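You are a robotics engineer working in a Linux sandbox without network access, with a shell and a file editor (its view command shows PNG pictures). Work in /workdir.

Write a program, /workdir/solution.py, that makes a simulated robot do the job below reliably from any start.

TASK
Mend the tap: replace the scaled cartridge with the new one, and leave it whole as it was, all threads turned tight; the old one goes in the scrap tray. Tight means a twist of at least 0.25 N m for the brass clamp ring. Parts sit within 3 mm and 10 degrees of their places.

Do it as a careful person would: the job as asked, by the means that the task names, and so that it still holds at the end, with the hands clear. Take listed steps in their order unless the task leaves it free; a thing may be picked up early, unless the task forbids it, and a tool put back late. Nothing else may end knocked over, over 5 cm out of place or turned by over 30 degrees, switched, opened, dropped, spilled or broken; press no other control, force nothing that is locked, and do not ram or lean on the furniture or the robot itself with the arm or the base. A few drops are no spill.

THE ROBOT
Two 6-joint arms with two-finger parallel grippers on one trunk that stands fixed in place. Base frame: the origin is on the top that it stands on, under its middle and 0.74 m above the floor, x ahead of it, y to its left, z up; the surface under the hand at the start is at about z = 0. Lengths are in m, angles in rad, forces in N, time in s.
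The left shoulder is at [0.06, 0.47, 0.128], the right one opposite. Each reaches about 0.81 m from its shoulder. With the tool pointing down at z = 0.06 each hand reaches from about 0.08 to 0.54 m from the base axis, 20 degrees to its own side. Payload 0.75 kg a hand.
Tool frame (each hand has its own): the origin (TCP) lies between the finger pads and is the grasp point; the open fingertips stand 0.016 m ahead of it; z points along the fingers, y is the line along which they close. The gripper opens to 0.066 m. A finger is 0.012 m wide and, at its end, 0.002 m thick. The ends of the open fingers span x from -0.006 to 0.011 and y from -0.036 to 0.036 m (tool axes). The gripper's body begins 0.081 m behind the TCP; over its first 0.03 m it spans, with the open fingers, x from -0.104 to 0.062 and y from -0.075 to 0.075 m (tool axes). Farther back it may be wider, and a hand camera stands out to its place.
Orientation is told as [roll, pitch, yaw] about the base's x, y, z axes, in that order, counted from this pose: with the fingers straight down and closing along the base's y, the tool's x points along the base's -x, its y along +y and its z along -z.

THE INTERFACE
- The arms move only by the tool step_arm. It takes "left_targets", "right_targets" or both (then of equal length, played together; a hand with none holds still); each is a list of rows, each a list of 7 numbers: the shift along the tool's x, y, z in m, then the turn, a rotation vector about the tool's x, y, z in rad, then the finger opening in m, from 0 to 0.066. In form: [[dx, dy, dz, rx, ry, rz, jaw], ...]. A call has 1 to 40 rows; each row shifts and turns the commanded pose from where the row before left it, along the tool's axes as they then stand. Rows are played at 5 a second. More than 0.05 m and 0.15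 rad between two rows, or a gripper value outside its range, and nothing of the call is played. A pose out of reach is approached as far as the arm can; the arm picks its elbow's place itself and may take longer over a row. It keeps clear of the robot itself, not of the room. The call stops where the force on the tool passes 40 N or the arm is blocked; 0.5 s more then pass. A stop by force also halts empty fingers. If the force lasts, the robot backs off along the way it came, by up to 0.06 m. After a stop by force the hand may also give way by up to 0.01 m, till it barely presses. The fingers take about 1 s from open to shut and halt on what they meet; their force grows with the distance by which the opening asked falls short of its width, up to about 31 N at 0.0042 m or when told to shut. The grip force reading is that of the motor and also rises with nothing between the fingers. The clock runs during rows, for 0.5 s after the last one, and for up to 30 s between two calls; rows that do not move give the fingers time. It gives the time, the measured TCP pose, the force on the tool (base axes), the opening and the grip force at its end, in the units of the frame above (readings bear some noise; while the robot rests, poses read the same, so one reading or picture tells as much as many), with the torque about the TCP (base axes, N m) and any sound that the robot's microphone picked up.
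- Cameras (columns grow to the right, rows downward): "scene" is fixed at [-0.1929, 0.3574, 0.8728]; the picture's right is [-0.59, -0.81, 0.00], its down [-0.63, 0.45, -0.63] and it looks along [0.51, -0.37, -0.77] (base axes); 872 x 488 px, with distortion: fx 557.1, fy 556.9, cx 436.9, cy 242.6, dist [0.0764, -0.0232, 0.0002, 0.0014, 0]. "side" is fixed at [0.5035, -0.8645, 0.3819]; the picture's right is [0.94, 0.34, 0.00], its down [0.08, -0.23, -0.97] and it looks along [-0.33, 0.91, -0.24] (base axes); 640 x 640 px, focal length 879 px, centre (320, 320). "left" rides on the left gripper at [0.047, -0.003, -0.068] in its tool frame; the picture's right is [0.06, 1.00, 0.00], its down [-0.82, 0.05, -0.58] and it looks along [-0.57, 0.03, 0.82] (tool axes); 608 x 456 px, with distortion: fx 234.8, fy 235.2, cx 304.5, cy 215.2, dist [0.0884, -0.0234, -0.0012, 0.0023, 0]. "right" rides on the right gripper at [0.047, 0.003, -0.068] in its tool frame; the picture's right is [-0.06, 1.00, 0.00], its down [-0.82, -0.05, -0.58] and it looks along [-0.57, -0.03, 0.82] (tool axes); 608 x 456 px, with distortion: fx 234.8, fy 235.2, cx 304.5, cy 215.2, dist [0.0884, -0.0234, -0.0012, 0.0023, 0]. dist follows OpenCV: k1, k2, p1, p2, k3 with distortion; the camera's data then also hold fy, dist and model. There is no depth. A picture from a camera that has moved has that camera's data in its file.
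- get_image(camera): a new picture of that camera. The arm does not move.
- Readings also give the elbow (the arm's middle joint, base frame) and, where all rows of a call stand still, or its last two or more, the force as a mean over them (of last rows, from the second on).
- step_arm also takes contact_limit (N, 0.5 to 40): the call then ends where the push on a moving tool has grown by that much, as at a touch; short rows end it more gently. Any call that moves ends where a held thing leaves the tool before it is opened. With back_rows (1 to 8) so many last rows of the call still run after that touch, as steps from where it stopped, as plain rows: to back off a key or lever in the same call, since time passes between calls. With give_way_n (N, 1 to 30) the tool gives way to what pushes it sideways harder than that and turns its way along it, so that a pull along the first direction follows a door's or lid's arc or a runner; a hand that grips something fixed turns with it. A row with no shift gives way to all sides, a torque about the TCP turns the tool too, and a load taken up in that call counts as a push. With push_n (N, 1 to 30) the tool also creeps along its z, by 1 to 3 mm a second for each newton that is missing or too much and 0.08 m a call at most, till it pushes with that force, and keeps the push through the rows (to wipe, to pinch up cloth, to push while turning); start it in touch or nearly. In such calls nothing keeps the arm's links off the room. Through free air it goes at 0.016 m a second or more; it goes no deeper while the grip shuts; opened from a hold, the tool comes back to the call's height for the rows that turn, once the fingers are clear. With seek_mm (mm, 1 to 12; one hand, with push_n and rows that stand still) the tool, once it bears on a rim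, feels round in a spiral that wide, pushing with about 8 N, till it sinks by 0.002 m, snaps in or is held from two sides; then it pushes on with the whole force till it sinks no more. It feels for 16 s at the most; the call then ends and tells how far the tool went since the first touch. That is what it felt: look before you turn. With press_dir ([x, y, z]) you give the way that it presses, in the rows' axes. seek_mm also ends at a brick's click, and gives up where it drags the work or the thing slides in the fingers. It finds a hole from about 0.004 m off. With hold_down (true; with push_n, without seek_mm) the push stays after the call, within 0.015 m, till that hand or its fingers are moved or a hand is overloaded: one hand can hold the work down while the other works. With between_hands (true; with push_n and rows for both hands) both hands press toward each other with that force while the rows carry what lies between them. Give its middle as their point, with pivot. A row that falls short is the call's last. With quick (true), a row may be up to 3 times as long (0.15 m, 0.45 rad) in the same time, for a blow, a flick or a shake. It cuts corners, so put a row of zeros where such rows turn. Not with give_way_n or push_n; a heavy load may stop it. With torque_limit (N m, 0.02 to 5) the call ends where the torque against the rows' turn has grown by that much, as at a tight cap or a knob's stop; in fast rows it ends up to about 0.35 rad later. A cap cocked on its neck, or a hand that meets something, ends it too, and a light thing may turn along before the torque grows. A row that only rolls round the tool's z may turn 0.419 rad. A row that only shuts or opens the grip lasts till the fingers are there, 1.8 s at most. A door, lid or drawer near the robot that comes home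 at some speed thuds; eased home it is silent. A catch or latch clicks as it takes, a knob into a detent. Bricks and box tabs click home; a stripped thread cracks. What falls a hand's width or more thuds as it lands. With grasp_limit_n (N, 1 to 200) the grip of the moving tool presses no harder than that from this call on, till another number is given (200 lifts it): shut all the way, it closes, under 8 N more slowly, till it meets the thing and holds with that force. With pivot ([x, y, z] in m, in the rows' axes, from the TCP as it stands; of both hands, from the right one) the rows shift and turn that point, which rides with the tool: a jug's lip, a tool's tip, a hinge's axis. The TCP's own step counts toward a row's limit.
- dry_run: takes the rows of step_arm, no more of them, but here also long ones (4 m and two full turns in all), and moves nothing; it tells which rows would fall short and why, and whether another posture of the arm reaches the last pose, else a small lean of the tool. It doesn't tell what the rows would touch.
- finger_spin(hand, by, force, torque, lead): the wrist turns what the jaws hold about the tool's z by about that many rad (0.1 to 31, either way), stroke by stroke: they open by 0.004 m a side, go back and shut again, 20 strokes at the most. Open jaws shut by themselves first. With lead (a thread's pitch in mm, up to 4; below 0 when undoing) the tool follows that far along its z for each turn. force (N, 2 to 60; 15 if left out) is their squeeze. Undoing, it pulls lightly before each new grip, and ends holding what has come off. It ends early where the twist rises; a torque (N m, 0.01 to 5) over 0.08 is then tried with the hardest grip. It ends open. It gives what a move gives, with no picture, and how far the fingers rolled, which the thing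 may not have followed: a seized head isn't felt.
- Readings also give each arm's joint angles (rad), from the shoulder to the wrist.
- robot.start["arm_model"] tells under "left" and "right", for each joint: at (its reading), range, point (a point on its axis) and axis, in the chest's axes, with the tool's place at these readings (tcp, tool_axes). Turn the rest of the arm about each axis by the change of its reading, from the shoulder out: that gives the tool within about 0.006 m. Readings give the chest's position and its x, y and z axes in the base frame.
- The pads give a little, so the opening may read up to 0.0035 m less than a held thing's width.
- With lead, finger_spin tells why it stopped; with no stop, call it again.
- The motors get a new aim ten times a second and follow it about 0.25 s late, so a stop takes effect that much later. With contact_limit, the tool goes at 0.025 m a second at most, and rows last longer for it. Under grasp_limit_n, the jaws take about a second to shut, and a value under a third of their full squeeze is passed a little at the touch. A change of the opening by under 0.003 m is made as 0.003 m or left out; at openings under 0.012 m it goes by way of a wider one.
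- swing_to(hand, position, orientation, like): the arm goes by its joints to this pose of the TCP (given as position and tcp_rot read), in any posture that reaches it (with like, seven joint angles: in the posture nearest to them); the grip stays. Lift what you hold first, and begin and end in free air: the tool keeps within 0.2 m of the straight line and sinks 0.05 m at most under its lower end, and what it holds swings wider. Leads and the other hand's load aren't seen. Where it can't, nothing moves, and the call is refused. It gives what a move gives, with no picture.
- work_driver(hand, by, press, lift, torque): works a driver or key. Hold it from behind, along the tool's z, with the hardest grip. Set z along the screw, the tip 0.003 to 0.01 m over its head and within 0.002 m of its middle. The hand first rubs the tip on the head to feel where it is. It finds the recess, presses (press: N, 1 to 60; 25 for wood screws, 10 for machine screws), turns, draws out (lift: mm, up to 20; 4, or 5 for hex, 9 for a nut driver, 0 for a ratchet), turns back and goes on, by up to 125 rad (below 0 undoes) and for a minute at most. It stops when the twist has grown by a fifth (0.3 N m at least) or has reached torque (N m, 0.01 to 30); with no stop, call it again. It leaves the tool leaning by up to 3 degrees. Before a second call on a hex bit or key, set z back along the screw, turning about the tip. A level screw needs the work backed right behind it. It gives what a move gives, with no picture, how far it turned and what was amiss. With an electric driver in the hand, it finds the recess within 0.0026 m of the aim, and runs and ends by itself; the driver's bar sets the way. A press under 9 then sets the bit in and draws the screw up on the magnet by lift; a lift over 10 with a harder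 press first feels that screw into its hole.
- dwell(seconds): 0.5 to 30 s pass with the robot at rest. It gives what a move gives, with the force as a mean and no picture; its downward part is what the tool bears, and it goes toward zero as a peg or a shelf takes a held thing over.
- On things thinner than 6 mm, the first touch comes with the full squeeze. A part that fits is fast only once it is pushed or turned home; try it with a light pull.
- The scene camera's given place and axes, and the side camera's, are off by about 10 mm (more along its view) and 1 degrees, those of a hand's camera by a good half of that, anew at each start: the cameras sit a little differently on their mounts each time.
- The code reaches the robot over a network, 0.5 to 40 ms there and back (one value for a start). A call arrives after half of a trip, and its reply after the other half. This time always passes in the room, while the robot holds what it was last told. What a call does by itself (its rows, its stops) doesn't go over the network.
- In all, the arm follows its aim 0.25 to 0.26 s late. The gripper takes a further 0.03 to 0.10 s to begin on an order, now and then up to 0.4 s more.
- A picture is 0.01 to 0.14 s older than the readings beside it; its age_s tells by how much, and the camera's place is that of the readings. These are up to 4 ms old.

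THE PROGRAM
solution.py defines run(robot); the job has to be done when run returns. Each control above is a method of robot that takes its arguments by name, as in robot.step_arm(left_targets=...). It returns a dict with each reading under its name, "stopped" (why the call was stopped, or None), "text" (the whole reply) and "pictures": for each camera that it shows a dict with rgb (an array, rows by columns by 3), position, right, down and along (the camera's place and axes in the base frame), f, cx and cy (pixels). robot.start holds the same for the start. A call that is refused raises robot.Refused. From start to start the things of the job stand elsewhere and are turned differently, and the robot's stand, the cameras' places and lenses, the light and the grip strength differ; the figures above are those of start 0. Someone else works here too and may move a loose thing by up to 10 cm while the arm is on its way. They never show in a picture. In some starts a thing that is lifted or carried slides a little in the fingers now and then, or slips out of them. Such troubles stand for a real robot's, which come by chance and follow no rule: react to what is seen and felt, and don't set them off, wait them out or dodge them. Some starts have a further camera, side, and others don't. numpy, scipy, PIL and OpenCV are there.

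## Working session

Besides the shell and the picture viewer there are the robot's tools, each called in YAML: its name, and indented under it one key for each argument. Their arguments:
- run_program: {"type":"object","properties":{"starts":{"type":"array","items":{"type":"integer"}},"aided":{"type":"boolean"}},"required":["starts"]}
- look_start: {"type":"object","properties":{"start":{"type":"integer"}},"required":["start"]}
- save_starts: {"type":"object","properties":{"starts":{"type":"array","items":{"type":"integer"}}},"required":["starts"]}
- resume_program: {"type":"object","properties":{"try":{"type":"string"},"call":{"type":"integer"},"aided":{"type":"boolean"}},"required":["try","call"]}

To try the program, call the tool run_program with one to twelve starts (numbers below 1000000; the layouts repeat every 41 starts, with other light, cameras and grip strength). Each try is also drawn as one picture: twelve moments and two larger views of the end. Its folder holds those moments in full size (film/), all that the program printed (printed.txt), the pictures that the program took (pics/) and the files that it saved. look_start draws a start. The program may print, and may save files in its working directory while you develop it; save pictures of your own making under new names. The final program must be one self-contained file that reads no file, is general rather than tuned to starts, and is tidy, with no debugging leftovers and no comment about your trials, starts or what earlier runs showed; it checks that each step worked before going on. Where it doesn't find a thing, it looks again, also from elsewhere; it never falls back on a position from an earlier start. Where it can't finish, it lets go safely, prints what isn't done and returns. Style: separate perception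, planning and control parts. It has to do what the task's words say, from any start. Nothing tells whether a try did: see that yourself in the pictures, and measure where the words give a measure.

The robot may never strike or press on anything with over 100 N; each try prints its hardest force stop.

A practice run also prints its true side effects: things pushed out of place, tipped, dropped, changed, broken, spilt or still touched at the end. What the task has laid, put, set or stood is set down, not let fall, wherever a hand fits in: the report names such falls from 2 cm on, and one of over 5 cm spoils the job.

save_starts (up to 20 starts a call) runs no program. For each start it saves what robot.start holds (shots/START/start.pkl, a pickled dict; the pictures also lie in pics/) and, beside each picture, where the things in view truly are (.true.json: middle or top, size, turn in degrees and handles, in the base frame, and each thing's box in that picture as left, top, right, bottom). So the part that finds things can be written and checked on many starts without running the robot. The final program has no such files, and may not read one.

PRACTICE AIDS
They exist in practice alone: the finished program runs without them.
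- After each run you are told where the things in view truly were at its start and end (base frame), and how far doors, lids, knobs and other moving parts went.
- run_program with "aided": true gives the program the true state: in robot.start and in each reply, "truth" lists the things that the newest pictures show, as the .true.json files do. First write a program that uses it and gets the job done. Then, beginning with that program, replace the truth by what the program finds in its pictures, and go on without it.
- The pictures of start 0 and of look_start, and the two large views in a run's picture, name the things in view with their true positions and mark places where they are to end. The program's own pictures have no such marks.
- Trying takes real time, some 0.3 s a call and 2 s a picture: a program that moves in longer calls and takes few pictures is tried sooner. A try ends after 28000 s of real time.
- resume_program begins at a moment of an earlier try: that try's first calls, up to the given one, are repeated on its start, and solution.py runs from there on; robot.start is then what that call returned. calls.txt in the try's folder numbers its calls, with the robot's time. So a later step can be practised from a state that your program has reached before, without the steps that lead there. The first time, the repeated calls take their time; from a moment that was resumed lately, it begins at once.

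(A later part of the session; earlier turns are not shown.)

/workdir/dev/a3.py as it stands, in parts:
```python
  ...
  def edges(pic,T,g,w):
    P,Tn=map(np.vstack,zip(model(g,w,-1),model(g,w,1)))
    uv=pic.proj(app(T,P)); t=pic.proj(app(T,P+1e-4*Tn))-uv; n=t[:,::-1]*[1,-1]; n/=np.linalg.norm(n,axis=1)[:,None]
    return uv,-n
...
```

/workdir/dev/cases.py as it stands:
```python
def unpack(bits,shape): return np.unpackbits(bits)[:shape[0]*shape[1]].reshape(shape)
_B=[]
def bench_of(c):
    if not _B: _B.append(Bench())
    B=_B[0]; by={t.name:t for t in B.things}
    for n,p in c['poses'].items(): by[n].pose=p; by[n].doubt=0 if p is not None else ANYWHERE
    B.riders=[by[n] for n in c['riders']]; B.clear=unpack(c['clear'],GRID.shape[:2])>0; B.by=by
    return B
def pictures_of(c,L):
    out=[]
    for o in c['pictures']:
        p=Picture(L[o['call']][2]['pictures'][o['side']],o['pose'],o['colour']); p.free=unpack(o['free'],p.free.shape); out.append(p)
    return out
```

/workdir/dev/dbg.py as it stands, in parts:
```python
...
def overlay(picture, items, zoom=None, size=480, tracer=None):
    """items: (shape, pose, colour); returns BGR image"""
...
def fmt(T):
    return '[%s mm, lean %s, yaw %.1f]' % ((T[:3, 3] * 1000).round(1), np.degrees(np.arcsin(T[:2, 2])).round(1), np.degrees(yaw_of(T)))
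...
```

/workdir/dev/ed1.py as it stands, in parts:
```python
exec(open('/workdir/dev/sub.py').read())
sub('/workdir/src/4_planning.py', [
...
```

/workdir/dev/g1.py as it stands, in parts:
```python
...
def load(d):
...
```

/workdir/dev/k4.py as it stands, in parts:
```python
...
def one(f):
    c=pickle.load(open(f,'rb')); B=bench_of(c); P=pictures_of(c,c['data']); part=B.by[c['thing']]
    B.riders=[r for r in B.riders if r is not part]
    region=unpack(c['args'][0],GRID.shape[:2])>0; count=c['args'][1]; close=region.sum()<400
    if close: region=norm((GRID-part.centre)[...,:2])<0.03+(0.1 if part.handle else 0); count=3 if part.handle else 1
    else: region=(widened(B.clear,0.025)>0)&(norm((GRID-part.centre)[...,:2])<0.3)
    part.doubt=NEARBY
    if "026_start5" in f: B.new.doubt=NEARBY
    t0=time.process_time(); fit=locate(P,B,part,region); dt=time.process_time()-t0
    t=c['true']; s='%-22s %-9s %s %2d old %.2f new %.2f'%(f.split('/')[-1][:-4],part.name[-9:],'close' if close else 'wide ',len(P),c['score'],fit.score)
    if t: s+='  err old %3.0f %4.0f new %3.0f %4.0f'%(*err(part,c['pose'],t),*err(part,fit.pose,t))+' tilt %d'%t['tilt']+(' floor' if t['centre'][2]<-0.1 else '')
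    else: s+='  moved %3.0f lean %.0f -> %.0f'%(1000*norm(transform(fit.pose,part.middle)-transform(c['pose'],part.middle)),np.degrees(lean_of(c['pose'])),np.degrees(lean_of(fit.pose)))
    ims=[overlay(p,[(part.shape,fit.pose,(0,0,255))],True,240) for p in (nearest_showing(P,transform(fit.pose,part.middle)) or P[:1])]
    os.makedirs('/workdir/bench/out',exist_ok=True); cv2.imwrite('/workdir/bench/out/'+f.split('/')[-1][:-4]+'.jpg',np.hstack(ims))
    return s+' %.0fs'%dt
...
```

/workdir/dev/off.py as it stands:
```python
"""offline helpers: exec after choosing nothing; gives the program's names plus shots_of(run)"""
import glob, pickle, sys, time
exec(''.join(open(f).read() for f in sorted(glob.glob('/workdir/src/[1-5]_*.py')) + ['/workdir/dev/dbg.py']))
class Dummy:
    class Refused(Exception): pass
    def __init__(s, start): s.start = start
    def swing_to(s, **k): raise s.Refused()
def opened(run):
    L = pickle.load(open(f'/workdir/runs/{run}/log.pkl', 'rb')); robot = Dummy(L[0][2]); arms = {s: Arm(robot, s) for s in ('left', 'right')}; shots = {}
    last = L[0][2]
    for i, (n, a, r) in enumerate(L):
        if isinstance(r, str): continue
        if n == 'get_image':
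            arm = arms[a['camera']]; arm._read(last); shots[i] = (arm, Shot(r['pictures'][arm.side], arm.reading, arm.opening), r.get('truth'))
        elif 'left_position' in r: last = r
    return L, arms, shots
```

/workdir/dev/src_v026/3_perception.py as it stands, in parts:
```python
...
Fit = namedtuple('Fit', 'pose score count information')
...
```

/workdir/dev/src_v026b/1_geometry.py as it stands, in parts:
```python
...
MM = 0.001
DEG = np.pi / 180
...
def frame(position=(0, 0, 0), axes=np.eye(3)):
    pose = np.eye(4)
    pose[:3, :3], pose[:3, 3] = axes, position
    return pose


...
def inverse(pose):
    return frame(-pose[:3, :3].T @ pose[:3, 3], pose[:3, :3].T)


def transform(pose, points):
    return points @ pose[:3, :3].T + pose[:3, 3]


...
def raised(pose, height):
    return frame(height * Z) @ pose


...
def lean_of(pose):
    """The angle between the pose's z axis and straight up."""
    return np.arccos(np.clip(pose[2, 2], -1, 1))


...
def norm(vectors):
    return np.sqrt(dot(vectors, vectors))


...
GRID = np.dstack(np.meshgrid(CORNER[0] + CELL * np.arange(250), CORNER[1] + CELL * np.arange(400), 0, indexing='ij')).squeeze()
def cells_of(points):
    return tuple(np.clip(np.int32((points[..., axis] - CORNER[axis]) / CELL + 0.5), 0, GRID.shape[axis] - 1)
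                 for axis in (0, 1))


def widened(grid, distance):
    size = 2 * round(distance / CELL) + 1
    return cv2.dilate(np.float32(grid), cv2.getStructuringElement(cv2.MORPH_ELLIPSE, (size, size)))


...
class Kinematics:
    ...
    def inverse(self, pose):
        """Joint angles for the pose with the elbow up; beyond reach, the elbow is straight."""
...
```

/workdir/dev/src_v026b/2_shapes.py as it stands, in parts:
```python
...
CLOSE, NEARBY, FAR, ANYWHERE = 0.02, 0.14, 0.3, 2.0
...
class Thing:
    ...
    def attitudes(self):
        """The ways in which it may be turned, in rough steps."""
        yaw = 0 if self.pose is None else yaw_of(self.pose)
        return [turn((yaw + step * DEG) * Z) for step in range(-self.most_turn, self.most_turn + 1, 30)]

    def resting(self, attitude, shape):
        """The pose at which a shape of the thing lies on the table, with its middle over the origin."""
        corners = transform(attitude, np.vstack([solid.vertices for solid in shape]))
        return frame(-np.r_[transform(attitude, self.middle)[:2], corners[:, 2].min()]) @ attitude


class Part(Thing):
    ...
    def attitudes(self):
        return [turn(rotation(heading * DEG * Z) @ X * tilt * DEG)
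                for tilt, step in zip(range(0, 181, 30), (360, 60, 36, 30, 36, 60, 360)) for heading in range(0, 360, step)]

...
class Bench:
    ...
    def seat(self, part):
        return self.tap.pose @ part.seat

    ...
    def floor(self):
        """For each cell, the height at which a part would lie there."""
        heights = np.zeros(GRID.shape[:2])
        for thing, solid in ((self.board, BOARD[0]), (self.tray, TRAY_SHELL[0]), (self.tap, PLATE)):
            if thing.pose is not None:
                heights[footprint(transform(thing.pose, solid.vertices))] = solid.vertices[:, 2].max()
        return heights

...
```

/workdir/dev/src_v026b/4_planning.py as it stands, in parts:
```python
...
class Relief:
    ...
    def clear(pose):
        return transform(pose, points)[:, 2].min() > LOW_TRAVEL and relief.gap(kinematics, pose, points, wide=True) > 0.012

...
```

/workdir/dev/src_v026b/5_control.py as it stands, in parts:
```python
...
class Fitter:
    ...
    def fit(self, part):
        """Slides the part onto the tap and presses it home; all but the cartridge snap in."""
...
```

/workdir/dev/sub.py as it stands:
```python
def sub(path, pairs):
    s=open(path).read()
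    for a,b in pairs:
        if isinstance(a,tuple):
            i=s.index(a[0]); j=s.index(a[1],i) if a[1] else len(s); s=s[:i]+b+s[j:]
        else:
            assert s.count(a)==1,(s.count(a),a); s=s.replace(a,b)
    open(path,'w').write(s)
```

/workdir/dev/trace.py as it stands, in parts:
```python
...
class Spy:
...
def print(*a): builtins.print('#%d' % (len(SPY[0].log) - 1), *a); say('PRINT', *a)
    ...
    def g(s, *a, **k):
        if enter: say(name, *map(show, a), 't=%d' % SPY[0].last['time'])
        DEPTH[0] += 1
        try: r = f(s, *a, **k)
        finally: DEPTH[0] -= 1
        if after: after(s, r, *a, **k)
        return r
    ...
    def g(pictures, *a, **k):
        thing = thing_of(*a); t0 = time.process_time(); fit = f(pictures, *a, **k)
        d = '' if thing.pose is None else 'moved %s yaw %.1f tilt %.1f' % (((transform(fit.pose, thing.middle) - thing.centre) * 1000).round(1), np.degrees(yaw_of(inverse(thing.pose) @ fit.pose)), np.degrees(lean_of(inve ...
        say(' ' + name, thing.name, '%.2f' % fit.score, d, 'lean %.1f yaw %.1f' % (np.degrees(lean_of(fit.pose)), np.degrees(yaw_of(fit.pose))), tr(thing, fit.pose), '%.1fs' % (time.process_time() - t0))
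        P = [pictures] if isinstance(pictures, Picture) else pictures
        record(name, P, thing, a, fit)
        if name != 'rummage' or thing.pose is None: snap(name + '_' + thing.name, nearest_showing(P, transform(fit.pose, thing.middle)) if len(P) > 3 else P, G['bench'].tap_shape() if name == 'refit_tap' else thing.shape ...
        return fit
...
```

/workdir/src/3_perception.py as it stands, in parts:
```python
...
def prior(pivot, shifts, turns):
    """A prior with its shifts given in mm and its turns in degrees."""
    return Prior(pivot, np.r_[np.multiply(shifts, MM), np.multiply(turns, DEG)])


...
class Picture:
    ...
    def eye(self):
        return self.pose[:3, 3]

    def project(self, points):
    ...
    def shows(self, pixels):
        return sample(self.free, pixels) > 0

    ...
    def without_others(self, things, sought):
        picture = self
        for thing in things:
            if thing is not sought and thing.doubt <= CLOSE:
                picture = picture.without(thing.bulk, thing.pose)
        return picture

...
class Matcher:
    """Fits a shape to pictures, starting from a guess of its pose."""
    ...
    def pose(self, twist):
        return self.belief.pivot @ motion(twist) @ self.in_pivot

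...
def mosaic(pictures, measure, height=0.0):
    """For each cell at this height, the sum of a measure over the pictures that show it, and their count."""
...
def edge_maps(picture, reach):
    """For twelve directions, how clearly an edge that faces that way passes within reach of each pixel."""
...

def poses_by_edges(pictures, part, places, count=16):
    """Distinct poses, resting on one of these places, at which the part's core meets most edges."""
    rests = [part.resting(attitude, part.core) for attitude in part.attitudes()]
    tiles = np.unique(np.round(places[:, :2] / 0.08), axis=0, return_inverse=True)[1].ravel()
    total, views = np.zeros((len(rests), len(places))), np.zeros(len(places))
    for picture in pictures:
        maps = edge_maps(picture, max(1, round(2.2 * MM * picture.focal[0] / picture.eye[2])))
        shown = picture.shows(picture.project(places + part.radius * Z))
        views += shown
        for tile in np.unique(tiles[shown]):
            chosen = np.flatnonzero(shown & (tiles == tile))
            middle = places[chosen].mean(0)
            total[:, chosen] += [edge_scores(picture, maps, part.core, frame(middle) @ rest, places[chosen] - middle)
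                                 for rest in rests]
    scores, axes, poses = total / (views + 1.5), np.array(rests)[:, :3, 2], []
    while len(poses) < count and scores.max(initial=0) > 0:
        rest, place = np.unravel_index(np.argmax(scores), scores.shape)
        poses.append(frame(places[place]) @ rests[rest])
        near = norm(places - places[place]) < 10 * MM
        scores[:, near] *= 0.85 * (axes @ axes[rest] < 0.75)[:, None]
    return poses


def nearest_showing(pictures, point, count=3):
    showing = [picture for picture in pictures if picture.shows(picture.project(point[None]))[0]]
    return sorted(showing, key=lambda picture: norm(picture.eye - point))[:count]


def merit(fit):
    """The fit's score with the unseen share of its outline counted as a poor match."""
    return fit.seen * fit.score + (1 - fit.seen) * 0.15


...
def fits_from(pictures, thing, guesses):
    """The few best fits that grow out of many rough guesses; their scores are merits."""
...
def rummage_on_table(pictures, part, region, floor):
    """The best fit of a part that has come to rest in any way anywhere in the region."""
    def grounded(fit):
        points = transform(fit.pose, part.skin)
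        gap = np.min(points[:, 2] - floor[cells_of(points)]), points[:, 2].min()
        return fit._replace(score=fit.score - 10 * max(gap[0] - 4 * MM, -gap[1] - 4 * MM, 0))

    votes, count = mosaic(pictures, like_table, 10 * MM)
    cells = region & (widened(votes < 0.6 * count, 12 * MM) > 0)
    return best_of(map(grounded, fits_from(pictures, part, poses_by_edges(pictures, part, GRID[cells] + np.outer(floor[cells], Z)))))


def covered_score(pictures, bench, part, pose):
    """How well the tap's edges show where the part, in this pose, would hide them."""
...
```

```bash
cd /workdir && cat > /tmp/e.py <<'EOF'
exec(open('/workdir/dev/sub.py').read())
sub('/workdir/src/3_perception.py', [
(('def poses_by_edges', '        views += shown'), '''def poses_by_edges(pictures, part, cells, floor, count=16):
    """Distinct poses, resting on one of these cells, at which the part's core meets most edges."""
    rests = [part.resting(attitude, part.core) for attitude in part.attitudes()]
    places, tiles = GRID[cells] + np.outer(floor[cells], Z), np.argwhere(cells) // 20 @ [len(GRID), 1]
    total, views = np.zeros((len(rests), len(places))), np.zeros(len(places))
    for picture in pictures:
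        maps = edge_maps(picture, max(1, round(2.2 * MM * picture.focal[0] / picture.eye[2])))
        shown = picture.shows(picture.project(GRID + part.radius * Z))[cells]
'''),
("poses_by_edges(pictures, part, GRID[cells] + np.outer(floor[cells], Z))", "poses_by_edges(pictures, part, cells, floor)"),
])
EOF
python /tmp/e.py && time timeout 570 python dev/k4.py 024 025 026_start2 026_start4 026_start5 026_start7 026_start9 2>&1 | cut -c1-150
```

```text
024_start0_0102        lever     wide   3 old 0.28 new 0.55  err old  10  -62 new   3   -0 tilt 157 19s
024_start0_0114        lever     close  3 old 0.23 new 0.59  err old   9  -65 new   3    1 tilt 157 11s
024_start0_0121        lever     wide   3 old 0.27 new 0.41  err old  45  -71 new 276  -32 tilt 157 17s
024_start0_0132        lever     close  3 old 0.28 new 0.51  err old   8   17 new   4   -1 tilt 157 12s
024_start0_0281        cartridge close  3 old 0.62 new 0.52  err old   4    0 new   3    0 tilt 0 10s
024_start0_0536        lamp ring wide   3 old 0.31 new 0.48  err old  94   94 new 106   66 tilt 0 6s
024_start16_0265       cartridge close  3 old 0.52 new 0.52  err old   2    0 new   5    0 tilt 0 8s
024_start16_0327       lamp ring close  3 old 0.09 new 0.00  err old  88    2 new 606    0 tilt 0 1s
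024_start16_0334       lamp ring wide   3 old 0.76 new 0.73  err old   5    0 new   5    1 tilt 0 6s
024_start16_0346       lamp ring close  3 old 0.53 new 0.54  err old   6    2 new   6    3 tilt 0 9s
025_start0_0227        cartridge wide   3 old 0.51 new 0.48  err old   3    0 new   3    0 tilt 0 8s
025_start0_0238        cartridge close  3 old 0.45 new 0.46  err old   6    0 new   4    0 tilt 0 10s
025_start0_0267        cartridge close  3 old 0.65 new 0.59  err old   4    0 new   3    0 tilt 0 10s
025_start12_0247       cartridge close  3 old 0.47 new 0.43  err old   4   -2 new   2   -1 tilt 90 5s
025_start16_0235       cartridge wide   3 old 0.48 new 0.49  err old   4   -0 new   4   -0 tilt 1 14s
025_start16_0244       cartridge close  3 old 0.00 new 0.44  err old 285   -1 new   4    1 tilt 1 9s
025_start16_0252       cartridge wide   3 old 0.29 new 0.48  err old 195   92 new   4    0 tilt 1 15s
025_start16_0262       cartridge close  3 old 0.17 new 0.20  err old 195    2 new 197   88 tilt 1 8s
025_start16_0269       cartridge wide   3 old 0.28 new 0.52  err old 265    4 new   4    2 tilt 1 12s
025_start16_0279       cartridge close  3 old 0.00 new 0.25  err old 285   -1 new 244  172 tilt 1 5s
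025_start16_0443       cartridge close  3 old 0.48 new 0.50  err old   5    0 new   5    0 tilt 0 9s
025_start26_0242       cartridge close  3 old 0.49 new 0.46  err old   3   -0 new   3   -0 tilt 15 10s
026_start2_0143        dome      wide   3 old 0.48 new 0.44  err old   4    1 new   4    1 tilt 0 14s
026_start2_0154        dome      close  3 old 0.51 new 0.50  err old   4    2 new   4    1 tilt 0 11s
026_start2_0186        dome      wide   3 old 0.18 new 0.28  err old 895   98 new 850  139 tilt 0 floor 10s
026_start2_0193        dome      wide   3 old 0.16 new 0.30  err old 887   89 new 842  142 tilt 0 floor 10s
026_start2_0201        dome      wide   3 old 0.19 new 0.31  err old 758   89 new 757  124 tilt 0 floor 7s
026_start2_0230        dome      wide  12 old 0.31 new 0.32  err old 1276   79 new 874   61 tilt 0 floor 21s
026_start2_0239        dome      close  3 old 0.19 new 0.18  err old 1263   90 new 1265   90 tilt 0 floor 8s
026_start2_0248        dome      wide   3 old 0.15 new 0.34  err old 882  178 new 844   65 tilt 0 floor 9s
026_start4_0110        lever     wide   3 old 0.63 new 0.35  err old   4    2 new 246  131 tilt 10 7s
026_start4_0122        lever     close  3 old 0.48 new 0.48  err old   2    2 new   2    3 tilt 10 14s
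026_start4_0158        dome      wide   3 old 0.63 new 0.66  err old   2    1 new   2    1 tilt 0 13s
026_start4_0166        dome      close  3 old 0.65 new 0.64  err old   2    1 new   2    1 tilt 0 12s
026_start4_0251        lamp ring wide   3 old 0.67 new 0.66  err old   1    2 new   1    6 tilt 0 11s
026_start4_0259        lamp ring close  3 old 0.62 new 0.62  err old   1    2 new   1    1 tilt 0 9s
026_start4_0297        lamp ring wide   3 old 0.26 new 0.63  err old  87   88 new   2    2 tilt 0 14s
026_start4_0307        lamp ring close  3 old 0.00 new 0.26  err old 256    0 new  82  105 tilt 0 8s
026_start4_0315        lamp ring wide   3 old 0.31 new 0.67  err old  83   89 new   1    2 tilt 0 13s
026_start4_0328        lamp ring wide   3 old 0.16 new 0.66  err old 147   86 new   2    2 tilt 0 10s
026_start4_0334        lamp ring wide   3 old 0.16 new 0.64  err old  30    2 new   1    1 tilt 0 13s
026_start4_0341        lamp ring wide   3 old 0.15 new 0.69  err old 324    2 new   2    9 tilt 0 10s
026_start5_0104        lever     wide   3 old 0.31 new 0.30  err old  28  -88 new 283  -47 tilt 180 10s
026_start5_0116        lever     close  3 old 0.21 new 0.41  err old  64  -92 new   4   -2 tilt 180 13s
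026_start5_0124        lever     wide   3 old 0.34 new 0.49  err old  30  -97 new   5   -3 tilt 180 6s
026_start5_0135        lever     close  3 old 0.19 new 0.47  err old  19  -87 new   4   -1 tilt 180 12s
026_start5_0144        lever     wide   3 old 0.33 new 0.39  err old 305 -174 new  18  -30 tilt 180 5s
026_start5_0153        lever     close  3 old 0.00 new 0.16  err old 337 -180 new 402  -83 tilt 180 13s
026_start7_0202        lamp ring wide   3 old 0.64 new 0.63  err old   8    1 new   8    1 tilt 0 9s
026_start7_0211        lamp ring close  3 old 0.50 new 0.50  err old   8    2 new   8    2 tilt 0 9s
026_start7_0250        lamp ring wide   3 old 0.22 new 0.58  err old   8  -30 new   8    1 tilt 42 11s
026_start7_0256        lamp ring wide   3 old 0.21 new 0.60  err old  17  -34 new   9    2 tilt 42 10s
026_start7_0265        lamp ring wide   3 old 0.28 new 0.68  err old  24  -39 new   8    2 tilt 42 10s
026_start7_0273        lamp ring close  3 old 0.21 new 0.47  err old  12  -39 new   8    0 tilt 42 13s
026_start7_0305        lamp ring wide  12 old 0.33 new 0.57  err old  24  -39 new  11   -3 tilt 42 20s
026_start7_0316        lamp ring close  3 old 0.21 new 0.50  err old  12  -39 new   8    0 tilt 42 9s
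026_start9_0107        lever     wide   3 old 0.32 new 0.42  err old  68   -6 new 373  -49 tilt 180 16s
026_start9_0119        lever     close  3 old 0.25 new 0.00  err old  66   -7 new 115 -180 tilt 180 8s
026_start9_0128        lever     wide   3 old 0.30 new 0.33  err old  70   -2 new 401  -52 tilt 180 16s
026_start9_0139        lever     close  3 old 0.24 new 0.26  err old  69   -7 new   3  -98 tilt 180 9s
026_start9_0147        lever     wide   3 old 0.55 new 0.29  err old   5   -1 new 102 -122 tilt 180 13s
real	5m36.852s
user	10m43.409s
sys	0m8.367s
```

```bash
cd /workdir && cat dev/sheet.py; python dev/sheet.py 1440 bench/out/024_start0_0121.jpg bench/out/026_start4_0110.jpg bench/out/026_start5_0104.jpg bench/out/026_start9_0107.jpg bench/out/026_start9_0147.jpg bench/out/026_start2_0248.jpg bench/out/026_start2_0201.jpg bench/out/024_start0_0536.jpg
```

```text
import sys, glob, cv2, numpy as np
fs=[f for p in sys.argv[2:] for f in sorted(glob.glob(p))]; W=int(sys.argv[1]); rows=[[]]; w=0
for f in fs:
    im=cv2.imread(f); cv2.putText(im,f.split('/')[-2][4:]+' '+f.split('/')[-1][:-4],(3,14),0,0.45,(0,255,255),1,cv2.LINE_AA)
    if w+im.shape[1]>W and rows[-1]: rows.append([]); w=0
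    rows[-1].append(im); w+=im.shape[1]
H=[np.hstack(r) for r in rows]; W=max(h.shape[1] for h in H)
cv2.imwrite('/workdir/pics/sheet.jpg',np.vstack([np.pad(h,((0,0),(0,W-h.shape[1]),(0,0))) for h in H]),[1,90])
```

View /workdir/pics/sheet.jpg

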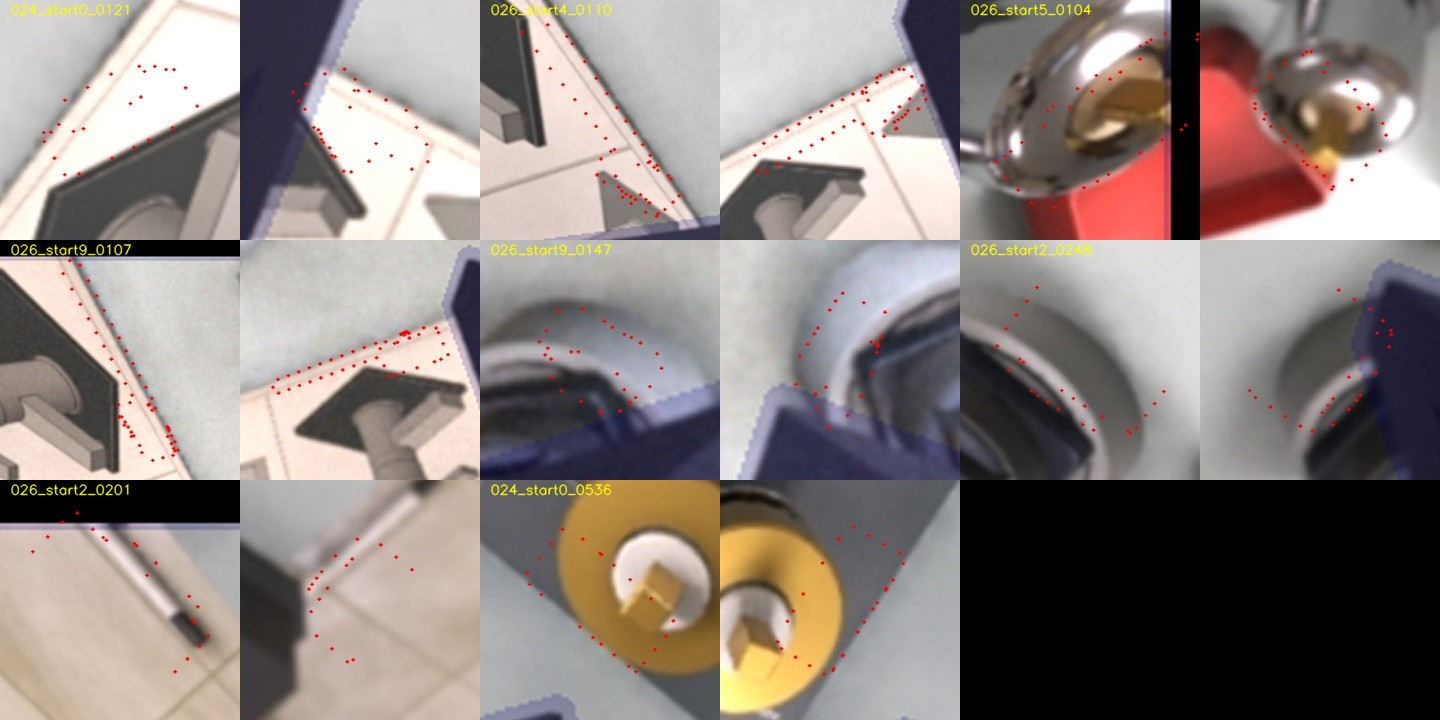

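```bash
cd /workdir && sed -i 's/else: region=(widened(B.clear,0.025)>0)&/else: region=B.clear\&/' dev/k4.py && time timeout 570 python dev/k4.py 024_start0_0121 026_start4_0110 026_start5_0104 026_start5_0144 026_start9 026_start2_0186 026_start2_0248 2>&1 | cut -c1-150
cat > /tmp/d.py <<'EOF'
exec(open('/workdir/dev/off.py').read()); exec(open('/workdir/dev/cases.py').read())
c=pickle.load(open('/workdir/bench/024_start0_0536.pkl','rb')); B=bench_of(c); P=pictures_of(c,c['data']); part=B.by[c['thing']]
print([r.name for r in B.riders], c['true'], fmt(B.tap.pose))
B.riders=[r for r in B.riders if r is not part]; part.doubt=NEARBY
guesses = [raised(B.seat(part), height) @ frame(part.middle) @ attitude @ frame(-part.middle) for height in np.arange(0, part.entry + 20 * MM, 10 * MM) for attitude in part.attitudes() if lean_of(attitude) < 65 * DEG]
for f in fits_from(P,part,guesses): print(fmt(inverse(B.seat(part))@f.pose), f.score, f.seen, covered_score(P,B,part,f.pose))
EOF
python /tmp/d.py
```

```text
024_start0_0121        lever     wide   3 old 0.27 new 0.37  err old  45  -71 new   6   16 tilt 157 17s
026_start4_0110        lever     wide   3 old 0.63 new 0.00  err old   4    2 new 261  -10 tilt 10 6s
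026_start5_0104        lever     wide   3 old 0.31 new 0.43  err old  28  -88 new   4   -6 tilt 180 9s
026_start5_0144        lever     wide   3 old 0.33 new 0.39  err old 305 -174 new  18  -30 tilt 180 6s
026_start9_0107        lever     wide   3 old 0.32 new 0.39  err old  68   -6 new 376  -51 tilt 180 15s
026_start9_0119        lever     close  3 old 0.25 new 0.00  err old  66   -7 new 115 -180 tilt 180 8s
026_start9_0128        lever     wide   3 old 0.30 new 0.53  err old  70   -2 new   5   -1 tilt 180 16s
026_start9_0139        lever     close  3 old 0.24 new 0.26  err old  69   -7 new   3  -98 tilt 180 9s
026_start9_0147        lever     wide   3 old 0.55 new 0.30  err old   5   -1 new 106 -113 tilt 180 13s
026_start2_0186        dome      wide   3 old 0.18 new 0.24  err old 895   98 new 855  138 tilt 0 floor 9s
026_start2_0248        dome      wide   3 old 0.15 new 0.28  err old 882  178 new 846   68 tilt 0 floor 9s
['new cartridge'] {'name': 'brass clamp ring', 'centre': [0.361, 0.543, 0.115], 'size': [0.051, 0.051, 0.024], 'yaw': 96.0, 'tilt': 0, 'foot_top_z': [0.103, 0.127], 'at': 536} [[247.7 109.9   0.1] mm, lean [-0.1  0.2], yaw -72.8]
real	1m4.995s
user	1m58.805s
sys	0m0.763s
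```

```bash
cd /workdir && cat > /tmp/d.py <<'EOF'
exec(open('/workdir/dev/off.py').read()); exec(open('/workdir/dev/cases.py').read())
for name in ('024_start0_0536','026_start4_0110'):
    c=pickle.load(open(f'/workdir/bench/{name}.pkl','rb')); B=bench_of(c); P=pictures_of(c,c['data']); part=B.by[c['thing']]
    print(name,[r.name for r in B.riders], c['true'], 'tap',fmt(B.tap.pose), 'belief',part.centre, 'old fit',fmt(c['pose']))
    t=np.array(c['true']['centre']); print('clear there',B.clear[cells_of(t)], 'shown',[p.shows(p.project(t[None]))[0] for p in P])
    part.doubt=NEARBY; Q=[p.without_others(B.things,part) for p in P]; hub=transform(c['pose'],part.middle)
    print('shown masked',[p.shows(p.project(hub[None]))[0] for p in Q], [p.eye.round(2) for p in P])
    cv2.imwrite(f'/tmp/{name}.jpg',np.hstack([overlay(p,[(part.shape,c['pose'],(0,0,255))]) for p in Q]))
EOF
python /tmp/d.py; mkdir -p /tmp/runs; cp /tmp/02*_start*.jpg /tmp/runs/; python dev/sheet.py 1824 /tmp/runs/024_start0_0536.jpg /tmp/runs/026_start4_0110.jpg
```

```text
024_start0_0536 ['new cartridge'] {'name': 'brass clamp ring', 'centre': [0.361, 0.543, 0.115], 'size': [0.051, 0.051, 0.024], 'yaw': 96.0, 'tilt': 0, 'foot_top_z': [0.103, 0.127], 'at': 536} tap [[247.7 109.9   0.1] mm, lean [-0.1  0.2], yaw -72.8] belief [0.3124 0.5468 0.0121] old fit [[378.9 547.   23.4] mm, lean [-10.2 -78.9], yaw -10.4]
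clear there True shown [np.True_, np.True_, np.True_]
shown masked [np.True_, np.True_, np.True_] [array([0.28, 0.58, 0.33]), array([0.29, 0.51, 0.33]), array([0.35, 0.54, 0.33])]
026_start4_0110 ['scaled cartridge', 'clamp ring', 'dome'] {'name': 'chrome lever', 'centre': [0.167, 0.161, 0.009], 'size': [0.042, 0.121, 0.024], 'yaw': -23.0, 'tilt': 10, 'foot_top_z': [-0.014, 0.032], 'at': 110} tap [[257.7  35.3   0.7] mm, lean [ 0.1 -0. ], yaw -60.1] belief [0.1834 0.2    0.0152] old fit [[182.8 200.9   1.9] mm, lean [ -1.9 -11.4], yaw -23.8]
clear there True shown [np.True_, np.True_, np.True_]
shown masked [np.True_, np.True_, np.True_] [array([0.2 , 0.22, 0.32]), array([0.16, 0.21, 0.32]), array([0.18, 0.17, 0.32])]
```

View /workdir/pics/sheet.jpg

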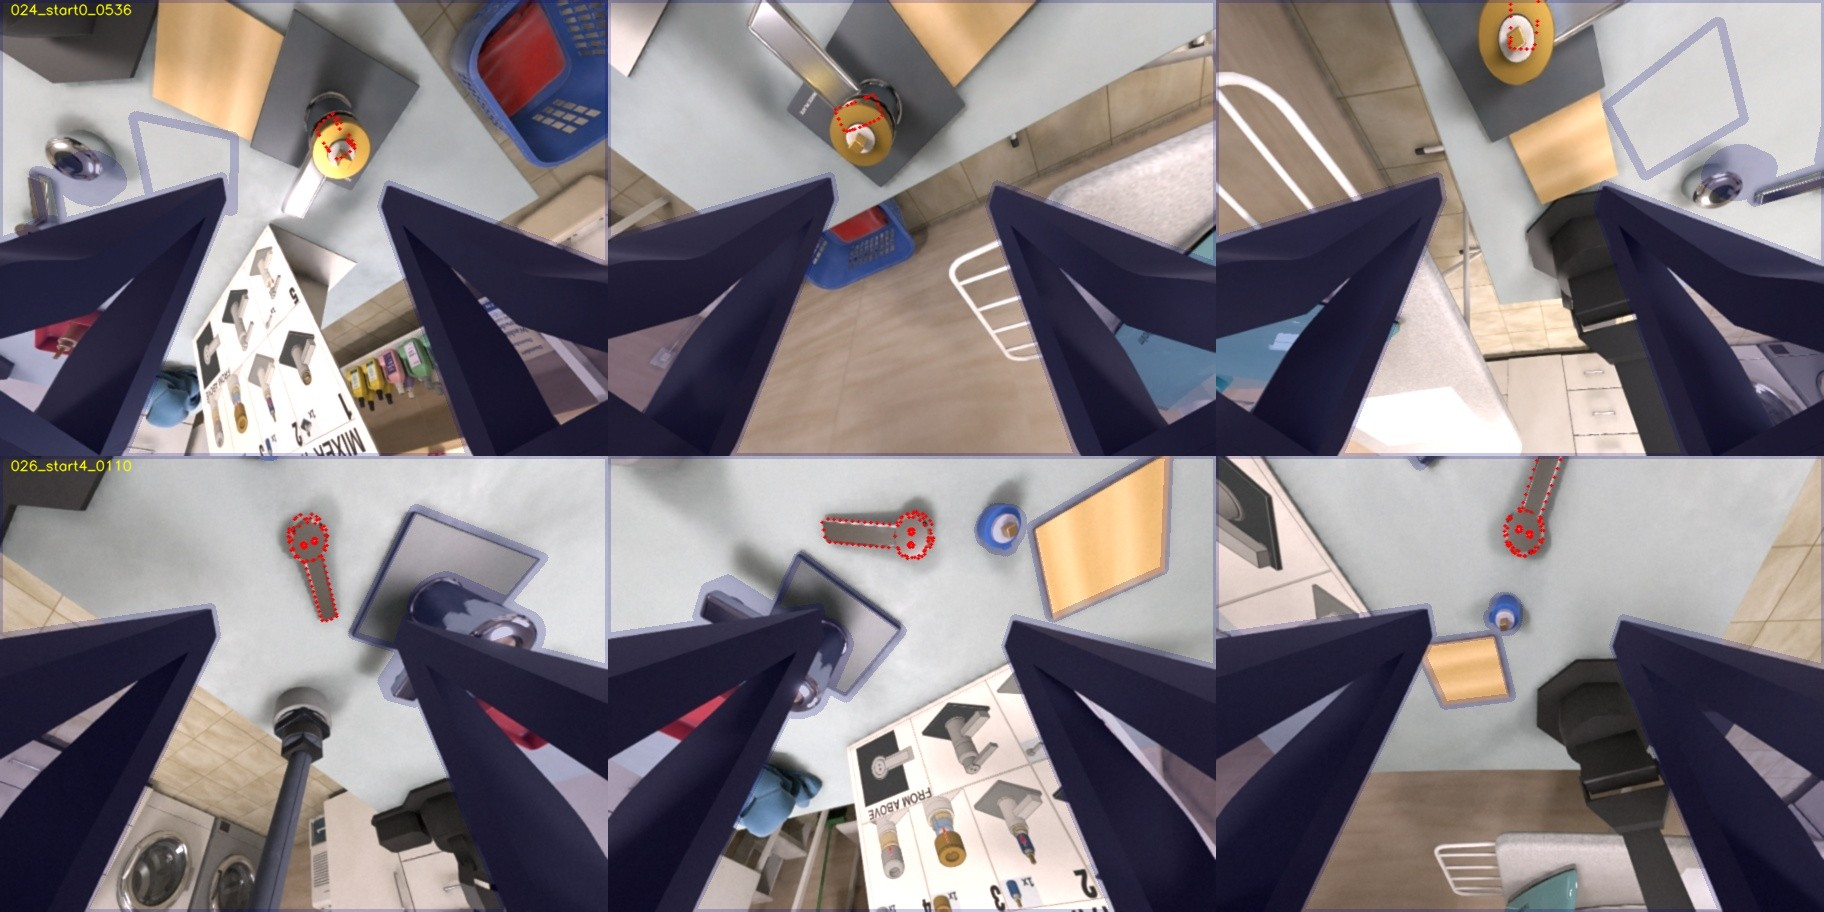

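```bash
cd /workdir && rm bench/024_start0_0536.pkl && sed -i 's/cells = region & (widened(votes < 0.6 \* count, 12 \* MM) > 0)/cells = region \& (widened(votes < 0.6 * count, part.radius) > 0)/' src/3_perception.py && time timeout 570 python dev/k4.py 024_start0_01 026_start4_0110 026_start5 026_start9 026_start1_01 026_start1_02 2>&1 | cut -c1-150
```

```text
024_start0_0102        lever     wide   3 old 0.28 new 0.55  err old  10  -62 new   3   -1 tilt 157 18s
024_start0_0114        lever     close  3 old 0.23 new 0.59  err old   9  -65 new   3    1 tilt 157 11s
024_start0_0121        lever     wide   3 old 0.27 new 0.37  err old  45  -71 new   6   16 tilt 157 18s
024_start0_0132        lever     close  3 old 0.28 new 0.51  err old   8   17 new   4   -1 tilt 157 12s
026_start4_0110        lever     wide   3 old 0.63 new 0.00  err old   4    2 new 261  -10 tilt 10 7s
026_start5_0104        lever     wide   3 old 0.31 new 0.44  err old  28  -88 new   5   -6 tilt 180 10s
026_start5_0116        lever     close  3 old 0.21 new 0.41  err old  64  -92 new   4   -2 tilt 180 12s
026_start5_0124        lever     wide   3 old 0.34 new 0.41  err old  30  -97 new  13  -21 tilt 180 7s
026_start5_0135        lever     close  3 old 0.19 new 0.46  err old  19  -87 new   4   -1 tilt 180 13s
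026_start5_0144        lever     wide   3 old 0.33 new 0.41  err old 305 -174 new   7   -5 tilt 180 6s
026_start5_0153        lever     close  3 old 0.00 new 0.16  err old 337 -180 new 402  -83 tilt 180 14s
026_start9_0107        lever     wide   3 old 0.32 new 0.30  err old  68   -6 new 352 -130 tilt 180 16s
026_start9_0119        lever     close  3 old 0.25 new 0.00  err old  66   -7 new 115 -180 tilt 180 8s
026_start9_0128        lever     wide   3 old 0.30 new 0.53  err old  70   -2 new   5   -1 tilt 180 17s
026_start9_0139        lever     close  3 old 0.24 new 0.22  err old  69   -7 new  63  -78 tilt 180 8s
026_start9_0147        lever     wide   3 old 0.55 new 0.30  err old   5   -1 new  98 -111 tilt 180 14s
026_start1_0111        lever     wide   3 old 0.65 new 0.65  err old   4    4 new   4    3 tilt 0 15s
026_start1_0123        lever     close  3 old 0.49 new 0.49  err old   4    4 new   4    3 tilt 0 14s
026_start1_0161        dome      wide   3 old 0.49 new 0.50  moved   1 lean 175 -> 176 11s
026_start1_0169        dome      close  3 old 0.66 new 0.65  moved   0 lean 178 -> 178 10s
026_start1_0230        lamp ring wide   3 old 0.58 new 0.64  moved   0 lean 11 -> 12 12s
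026_start1_0239        lamp ring close  3 old 0.48 new 0.51  moved   0 lean 13 -> 13 8s
026_start1_0265        lamp ring wide   3 old 0.11 new 0.35  moved 173 lean 95 -> 121 8s
026_start1_0273        lamp ring wide   3 old 0.11 new 0.42  moved 193 lean 180 -> 112 8s
026_start1_0280        lamp ring wide   3 old 0.37 new 0.50  moved  41 lean 85 -> 112 6s
026_start1_0290        lamp ring close  3 old 0.31 new 0.37  moved  25 lean 86 -> 83 5s
real	2m27.233s
user	4m46.462s
sys	0m2.819s
```

```bash
cd /workdir && cat > dev/k9.py <<'EOF'
exec(open('/workdir/dev/off.py').read()); exec(open('/workdir/dev/cases.py').read())
for name in sys.argv[1:]:
    c=pickle.load(open(f'/workdir/bench/{name}.pkl','rb')); B=bench_of(c); P=pictures_of(c,c['data']); part=B.by[c['thing']]
    part.doubt=NEARBY; Q=[p.without_others(B.things,part) for p in P]; T=Fit(*c['fit_true']).pose if 'fit_true' in c else c['pose']; hub=transform(T,part.middle)
    region=B.clear&(norm((GRID-part.centre)[...,:2])<0.3)
    votes, count = mosaic(Q, like_table, 10 * MM); cells = region & (widened(votes < 0.6 * count, part.radius) > 0)
    print(name,'hub',hub,'cells',cells.sum(),'in',cells[cells_of(hub)],B.clear[cells_of(hub)],votes[cells_of(hub)],count[cells_of(hub)],'shown',[p.shows(p.project(hub[None]))[0] for p in Q])
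    G=poses_by_edges(Q,part,cells,B.floor()); print(' rough', ['%.0f/%.0f'%(1000*norm(transform(g,part.middle)-hub),np.degrees(np.arccos(abs(g[:3,2]@T[:3,2])))) for g in G])
    for f in fits_from(Q,part,G): print('  %.2f seen %.2f'%(f.score,f.seen),(1000*(transform(f.pose,part.middle)-hub)).round(),'%.0f'%np.degrees(lean_of(inverse(T)@f.pose)),'low %.0f'%(1000*transform(f.pose,part.skin)[:,2].min()))
    cv2.imwrite(f'/tmp/runs/{name}.jpg',np.hstack([overlay(p,[(part.shape,T,(0,0,255))]) for p in Q]))
EOF
python dev/k9.py 026_start4_0110 026_start9_0107 026_start9_0147 026_start9_0139; python dev/sheet.py 1824 /tmp/runs/026_start9_0107.jpg /tmp/runs/026_start9_0139.jpg
```

```text
026_start4_0110 hub [0.1824 0.1986 0.0132] cells 6529 in True True 2.2939453 3 shown [np.True_, np.True_, np.True_]
 rough ['40/86', '72/86', '8/19', '181/52', '40/86', '52/86', '63/86', '30/86', '7/28', '17/52', '220/66', '76/86', '11/36', '21/55', '54/86', '38/86']
  0.30 seen 1.00 [-30. -65.   8.] 93 low -79
  0.28 seen 0.98 [219.  52.  10.] 118 low -60
  0.32 seen 0.96 [-17. -37.   8.] 94 low -79
  0.26 seen 1.00 [-32. -64.   8.] 87 low -78
026_start9_0107 hub [ 0.0761 -0.0383  0.0064] cells 6555 in True True 0.0 1 shown [np.True_, np.False_, np.False_]
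 rough ['23/31', '49/60', '408/58', '405/58', '62/60', '377/58', '404/58', '410/58', '22/58', '376/58', '382/58', '19/62', '22/28', '44/61', '380/58', '385/58']
  0.29 seen 1.00 [391. 134.  17.] 125 low -44
  0.26 seen 1.00 [385. 138.  17.] 129 low -0
  0.31 seen 0.76 [57. 27. 13.] 110 low -53
  0.30 seen 0.98 [362. 115.  16.] 131 low -1
026_start9_0147 hub [ 0.0786 -0.0355  0.0106] cells 6136 in True True 0.0 1 shown [np.True_, np.False_, np.False_]
 rough ['41/62', '396/58', '396/58', '58/62', '78/62', '76/62', '77/62', '392/58', '49/88', '157/89', '400/61', '89/62', '390/61', '396/58', '444/59', '64/62']
  0.30 seen 0.84 [-55.  74.  15.] 109 low 2
  0.28 seen 0.97 [44. 19.  7.] 103 low -70
  0.38 seen 0.80 [381. 187.  18.] 116 low -59
  0.27 seen 1.00 [44. 18. 14.] 106 low 2
026_start9_0139 hub [ 0.0787 -0.0351  0.0117] cells 3878 in True True 1.0 1 shown [np.True_, np.False_, np.False_]
 rough ['82/89', '47/89', '14/59', '14/59', '87/1', '73/89', '17/89', '60/89', '29/59', '95/89', '82/89', '45/89', '55/89', '61/89', '62/89', '27/89']
  0.22 seen 1.00 [68. -1.  8.] 77 low -2
  0.26 seen 0.97 [76. 26.  8.] 96 low -79
  0.27 seen 0.94 [48. 15.  5.] 97 low -69
  0.26 seen 0.83 [76. 26.  7.] 95 low -36
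```

View /workdir/pics/sheet.jpg

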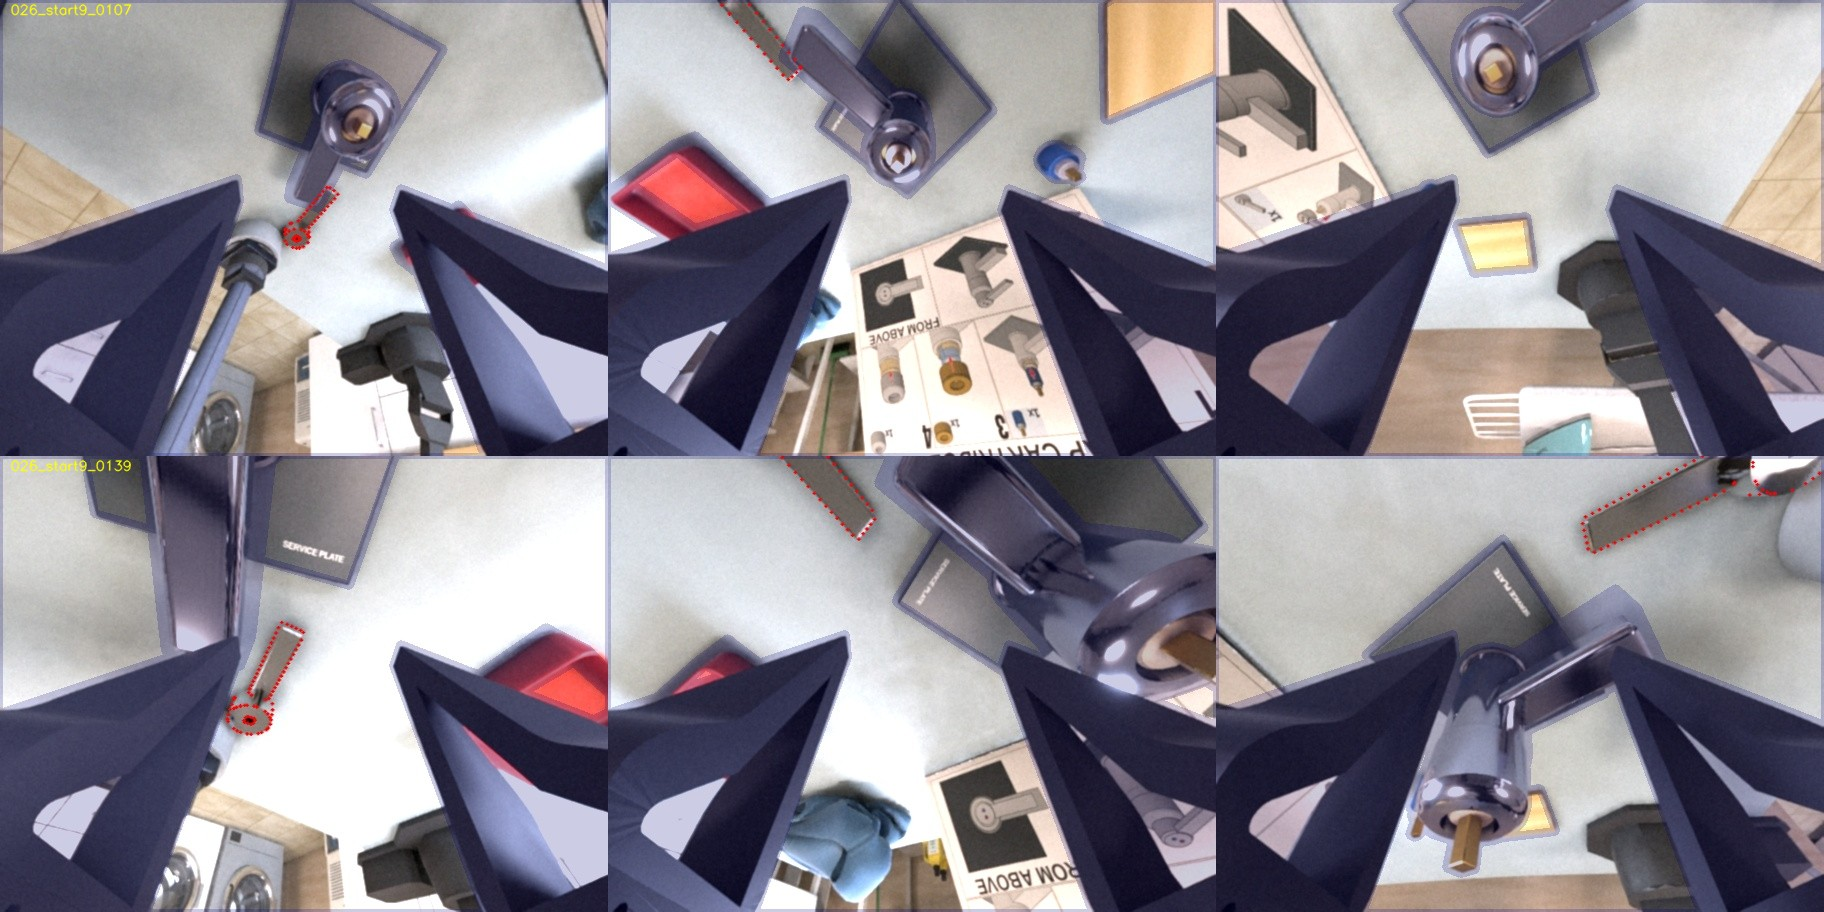

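```bash
cd /workdir && cat > /tmp/d.py <<'EOF'
exec(open('/workdir/dev/off.py').read()); exec(open('/workdir/dev/cases.py').read())
for name in sys.argv[1:]:
    c=pickle.load(open(f'/workdir/bench/{name}.pkl','rb')); B=bench_of(c); P=pictures_of(c,c['data']); part=B.by[c['thing']]
    part.doubt=NEARBY; Q=[p.without_others(B.things,part) for p in P]; T=Fit(*c['fit_true']).pose if 'fit_true' in c else c['pose']; hub=transform(T,part.middle)
    region=B.clear&(norm((GRID-part.centre)[...,:2])<0.3)
    votes, count = mosaic(Q, like_table, 10 * MM); cells = region & (widened(votes < 0.6 * count, part.radius) > 0)
    G=poses_by_edges(Q,part,cells,B.floor()); ims=[]
    for g in [T]+G:
        ce=transform(g,part.middle); m=Matcher(nearest_showing(Q,ce),part.core,g,prior(frame(ce),*part.leeway)); f=m.fit(keep=2)
        print('%.0f/%.0f'%(1000*norm(ce-hub),np.degrees(np.arccos(abs(g[:3,2]@T[:3,2])))),'-> %.0f/%.0f'%(1000*norm(transform(f.pose,part.middle)-hub),np.degrees(np.arccos(abs(f.pose[:3,2]@T[:3,2])))),'%.2f'%merit(f))
    cv2.imwrite(f'/tmp/runs/{name}.jpg',np.hstack([overlay(p,[(part.core,G[0],(0,255,0)),(part.core,T,(0,0,255))],True) for p in Q]))
EOF
python /tmp/d.py 026_start4_0110; python dev/sheet.py 1824 /tmp/runs/026_start4_0110.jpg
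```

```text
0/nan -> 1/3 0.53
40/86 -> 41/87 0.40
72/86 -> 72/86 0.48
8/19 -> 12/6 0.21
181/52 -> 183/57 0.19
40/86 -> 41/79 0.33
52/86 -> 74/89 0.29
63/86 -> 72/84 0.40
30/86 -> 41/87 0.37
7/28 -> 12/11 0.29
17/52 -> 11/45 0.35
220/66 -> 224/66 0.45
76/86 -> 73/81 0.22
11/36 -> 8/37 0.22
21/55 -> 19/56 0.24
54/86 -> 72/87 0.30
38/86 -> 27/64 0.23/tmp/d.py:10: RuntimeWarning: invalid value encountered in arccos
  print('%.0f/%.0f'%(1000*norm(ce-hub),np.degrees(np.arccos(abs(g[:3,2]@T[:3,2])))),'-> %.0f/%.0f'%(1000*norm(transform(f.pose,part.middle)-hub),np.degrees(np.arccos(abs(f.pose[:3,2]@T[:3,2])))),'%.2f'%merit(f))
```

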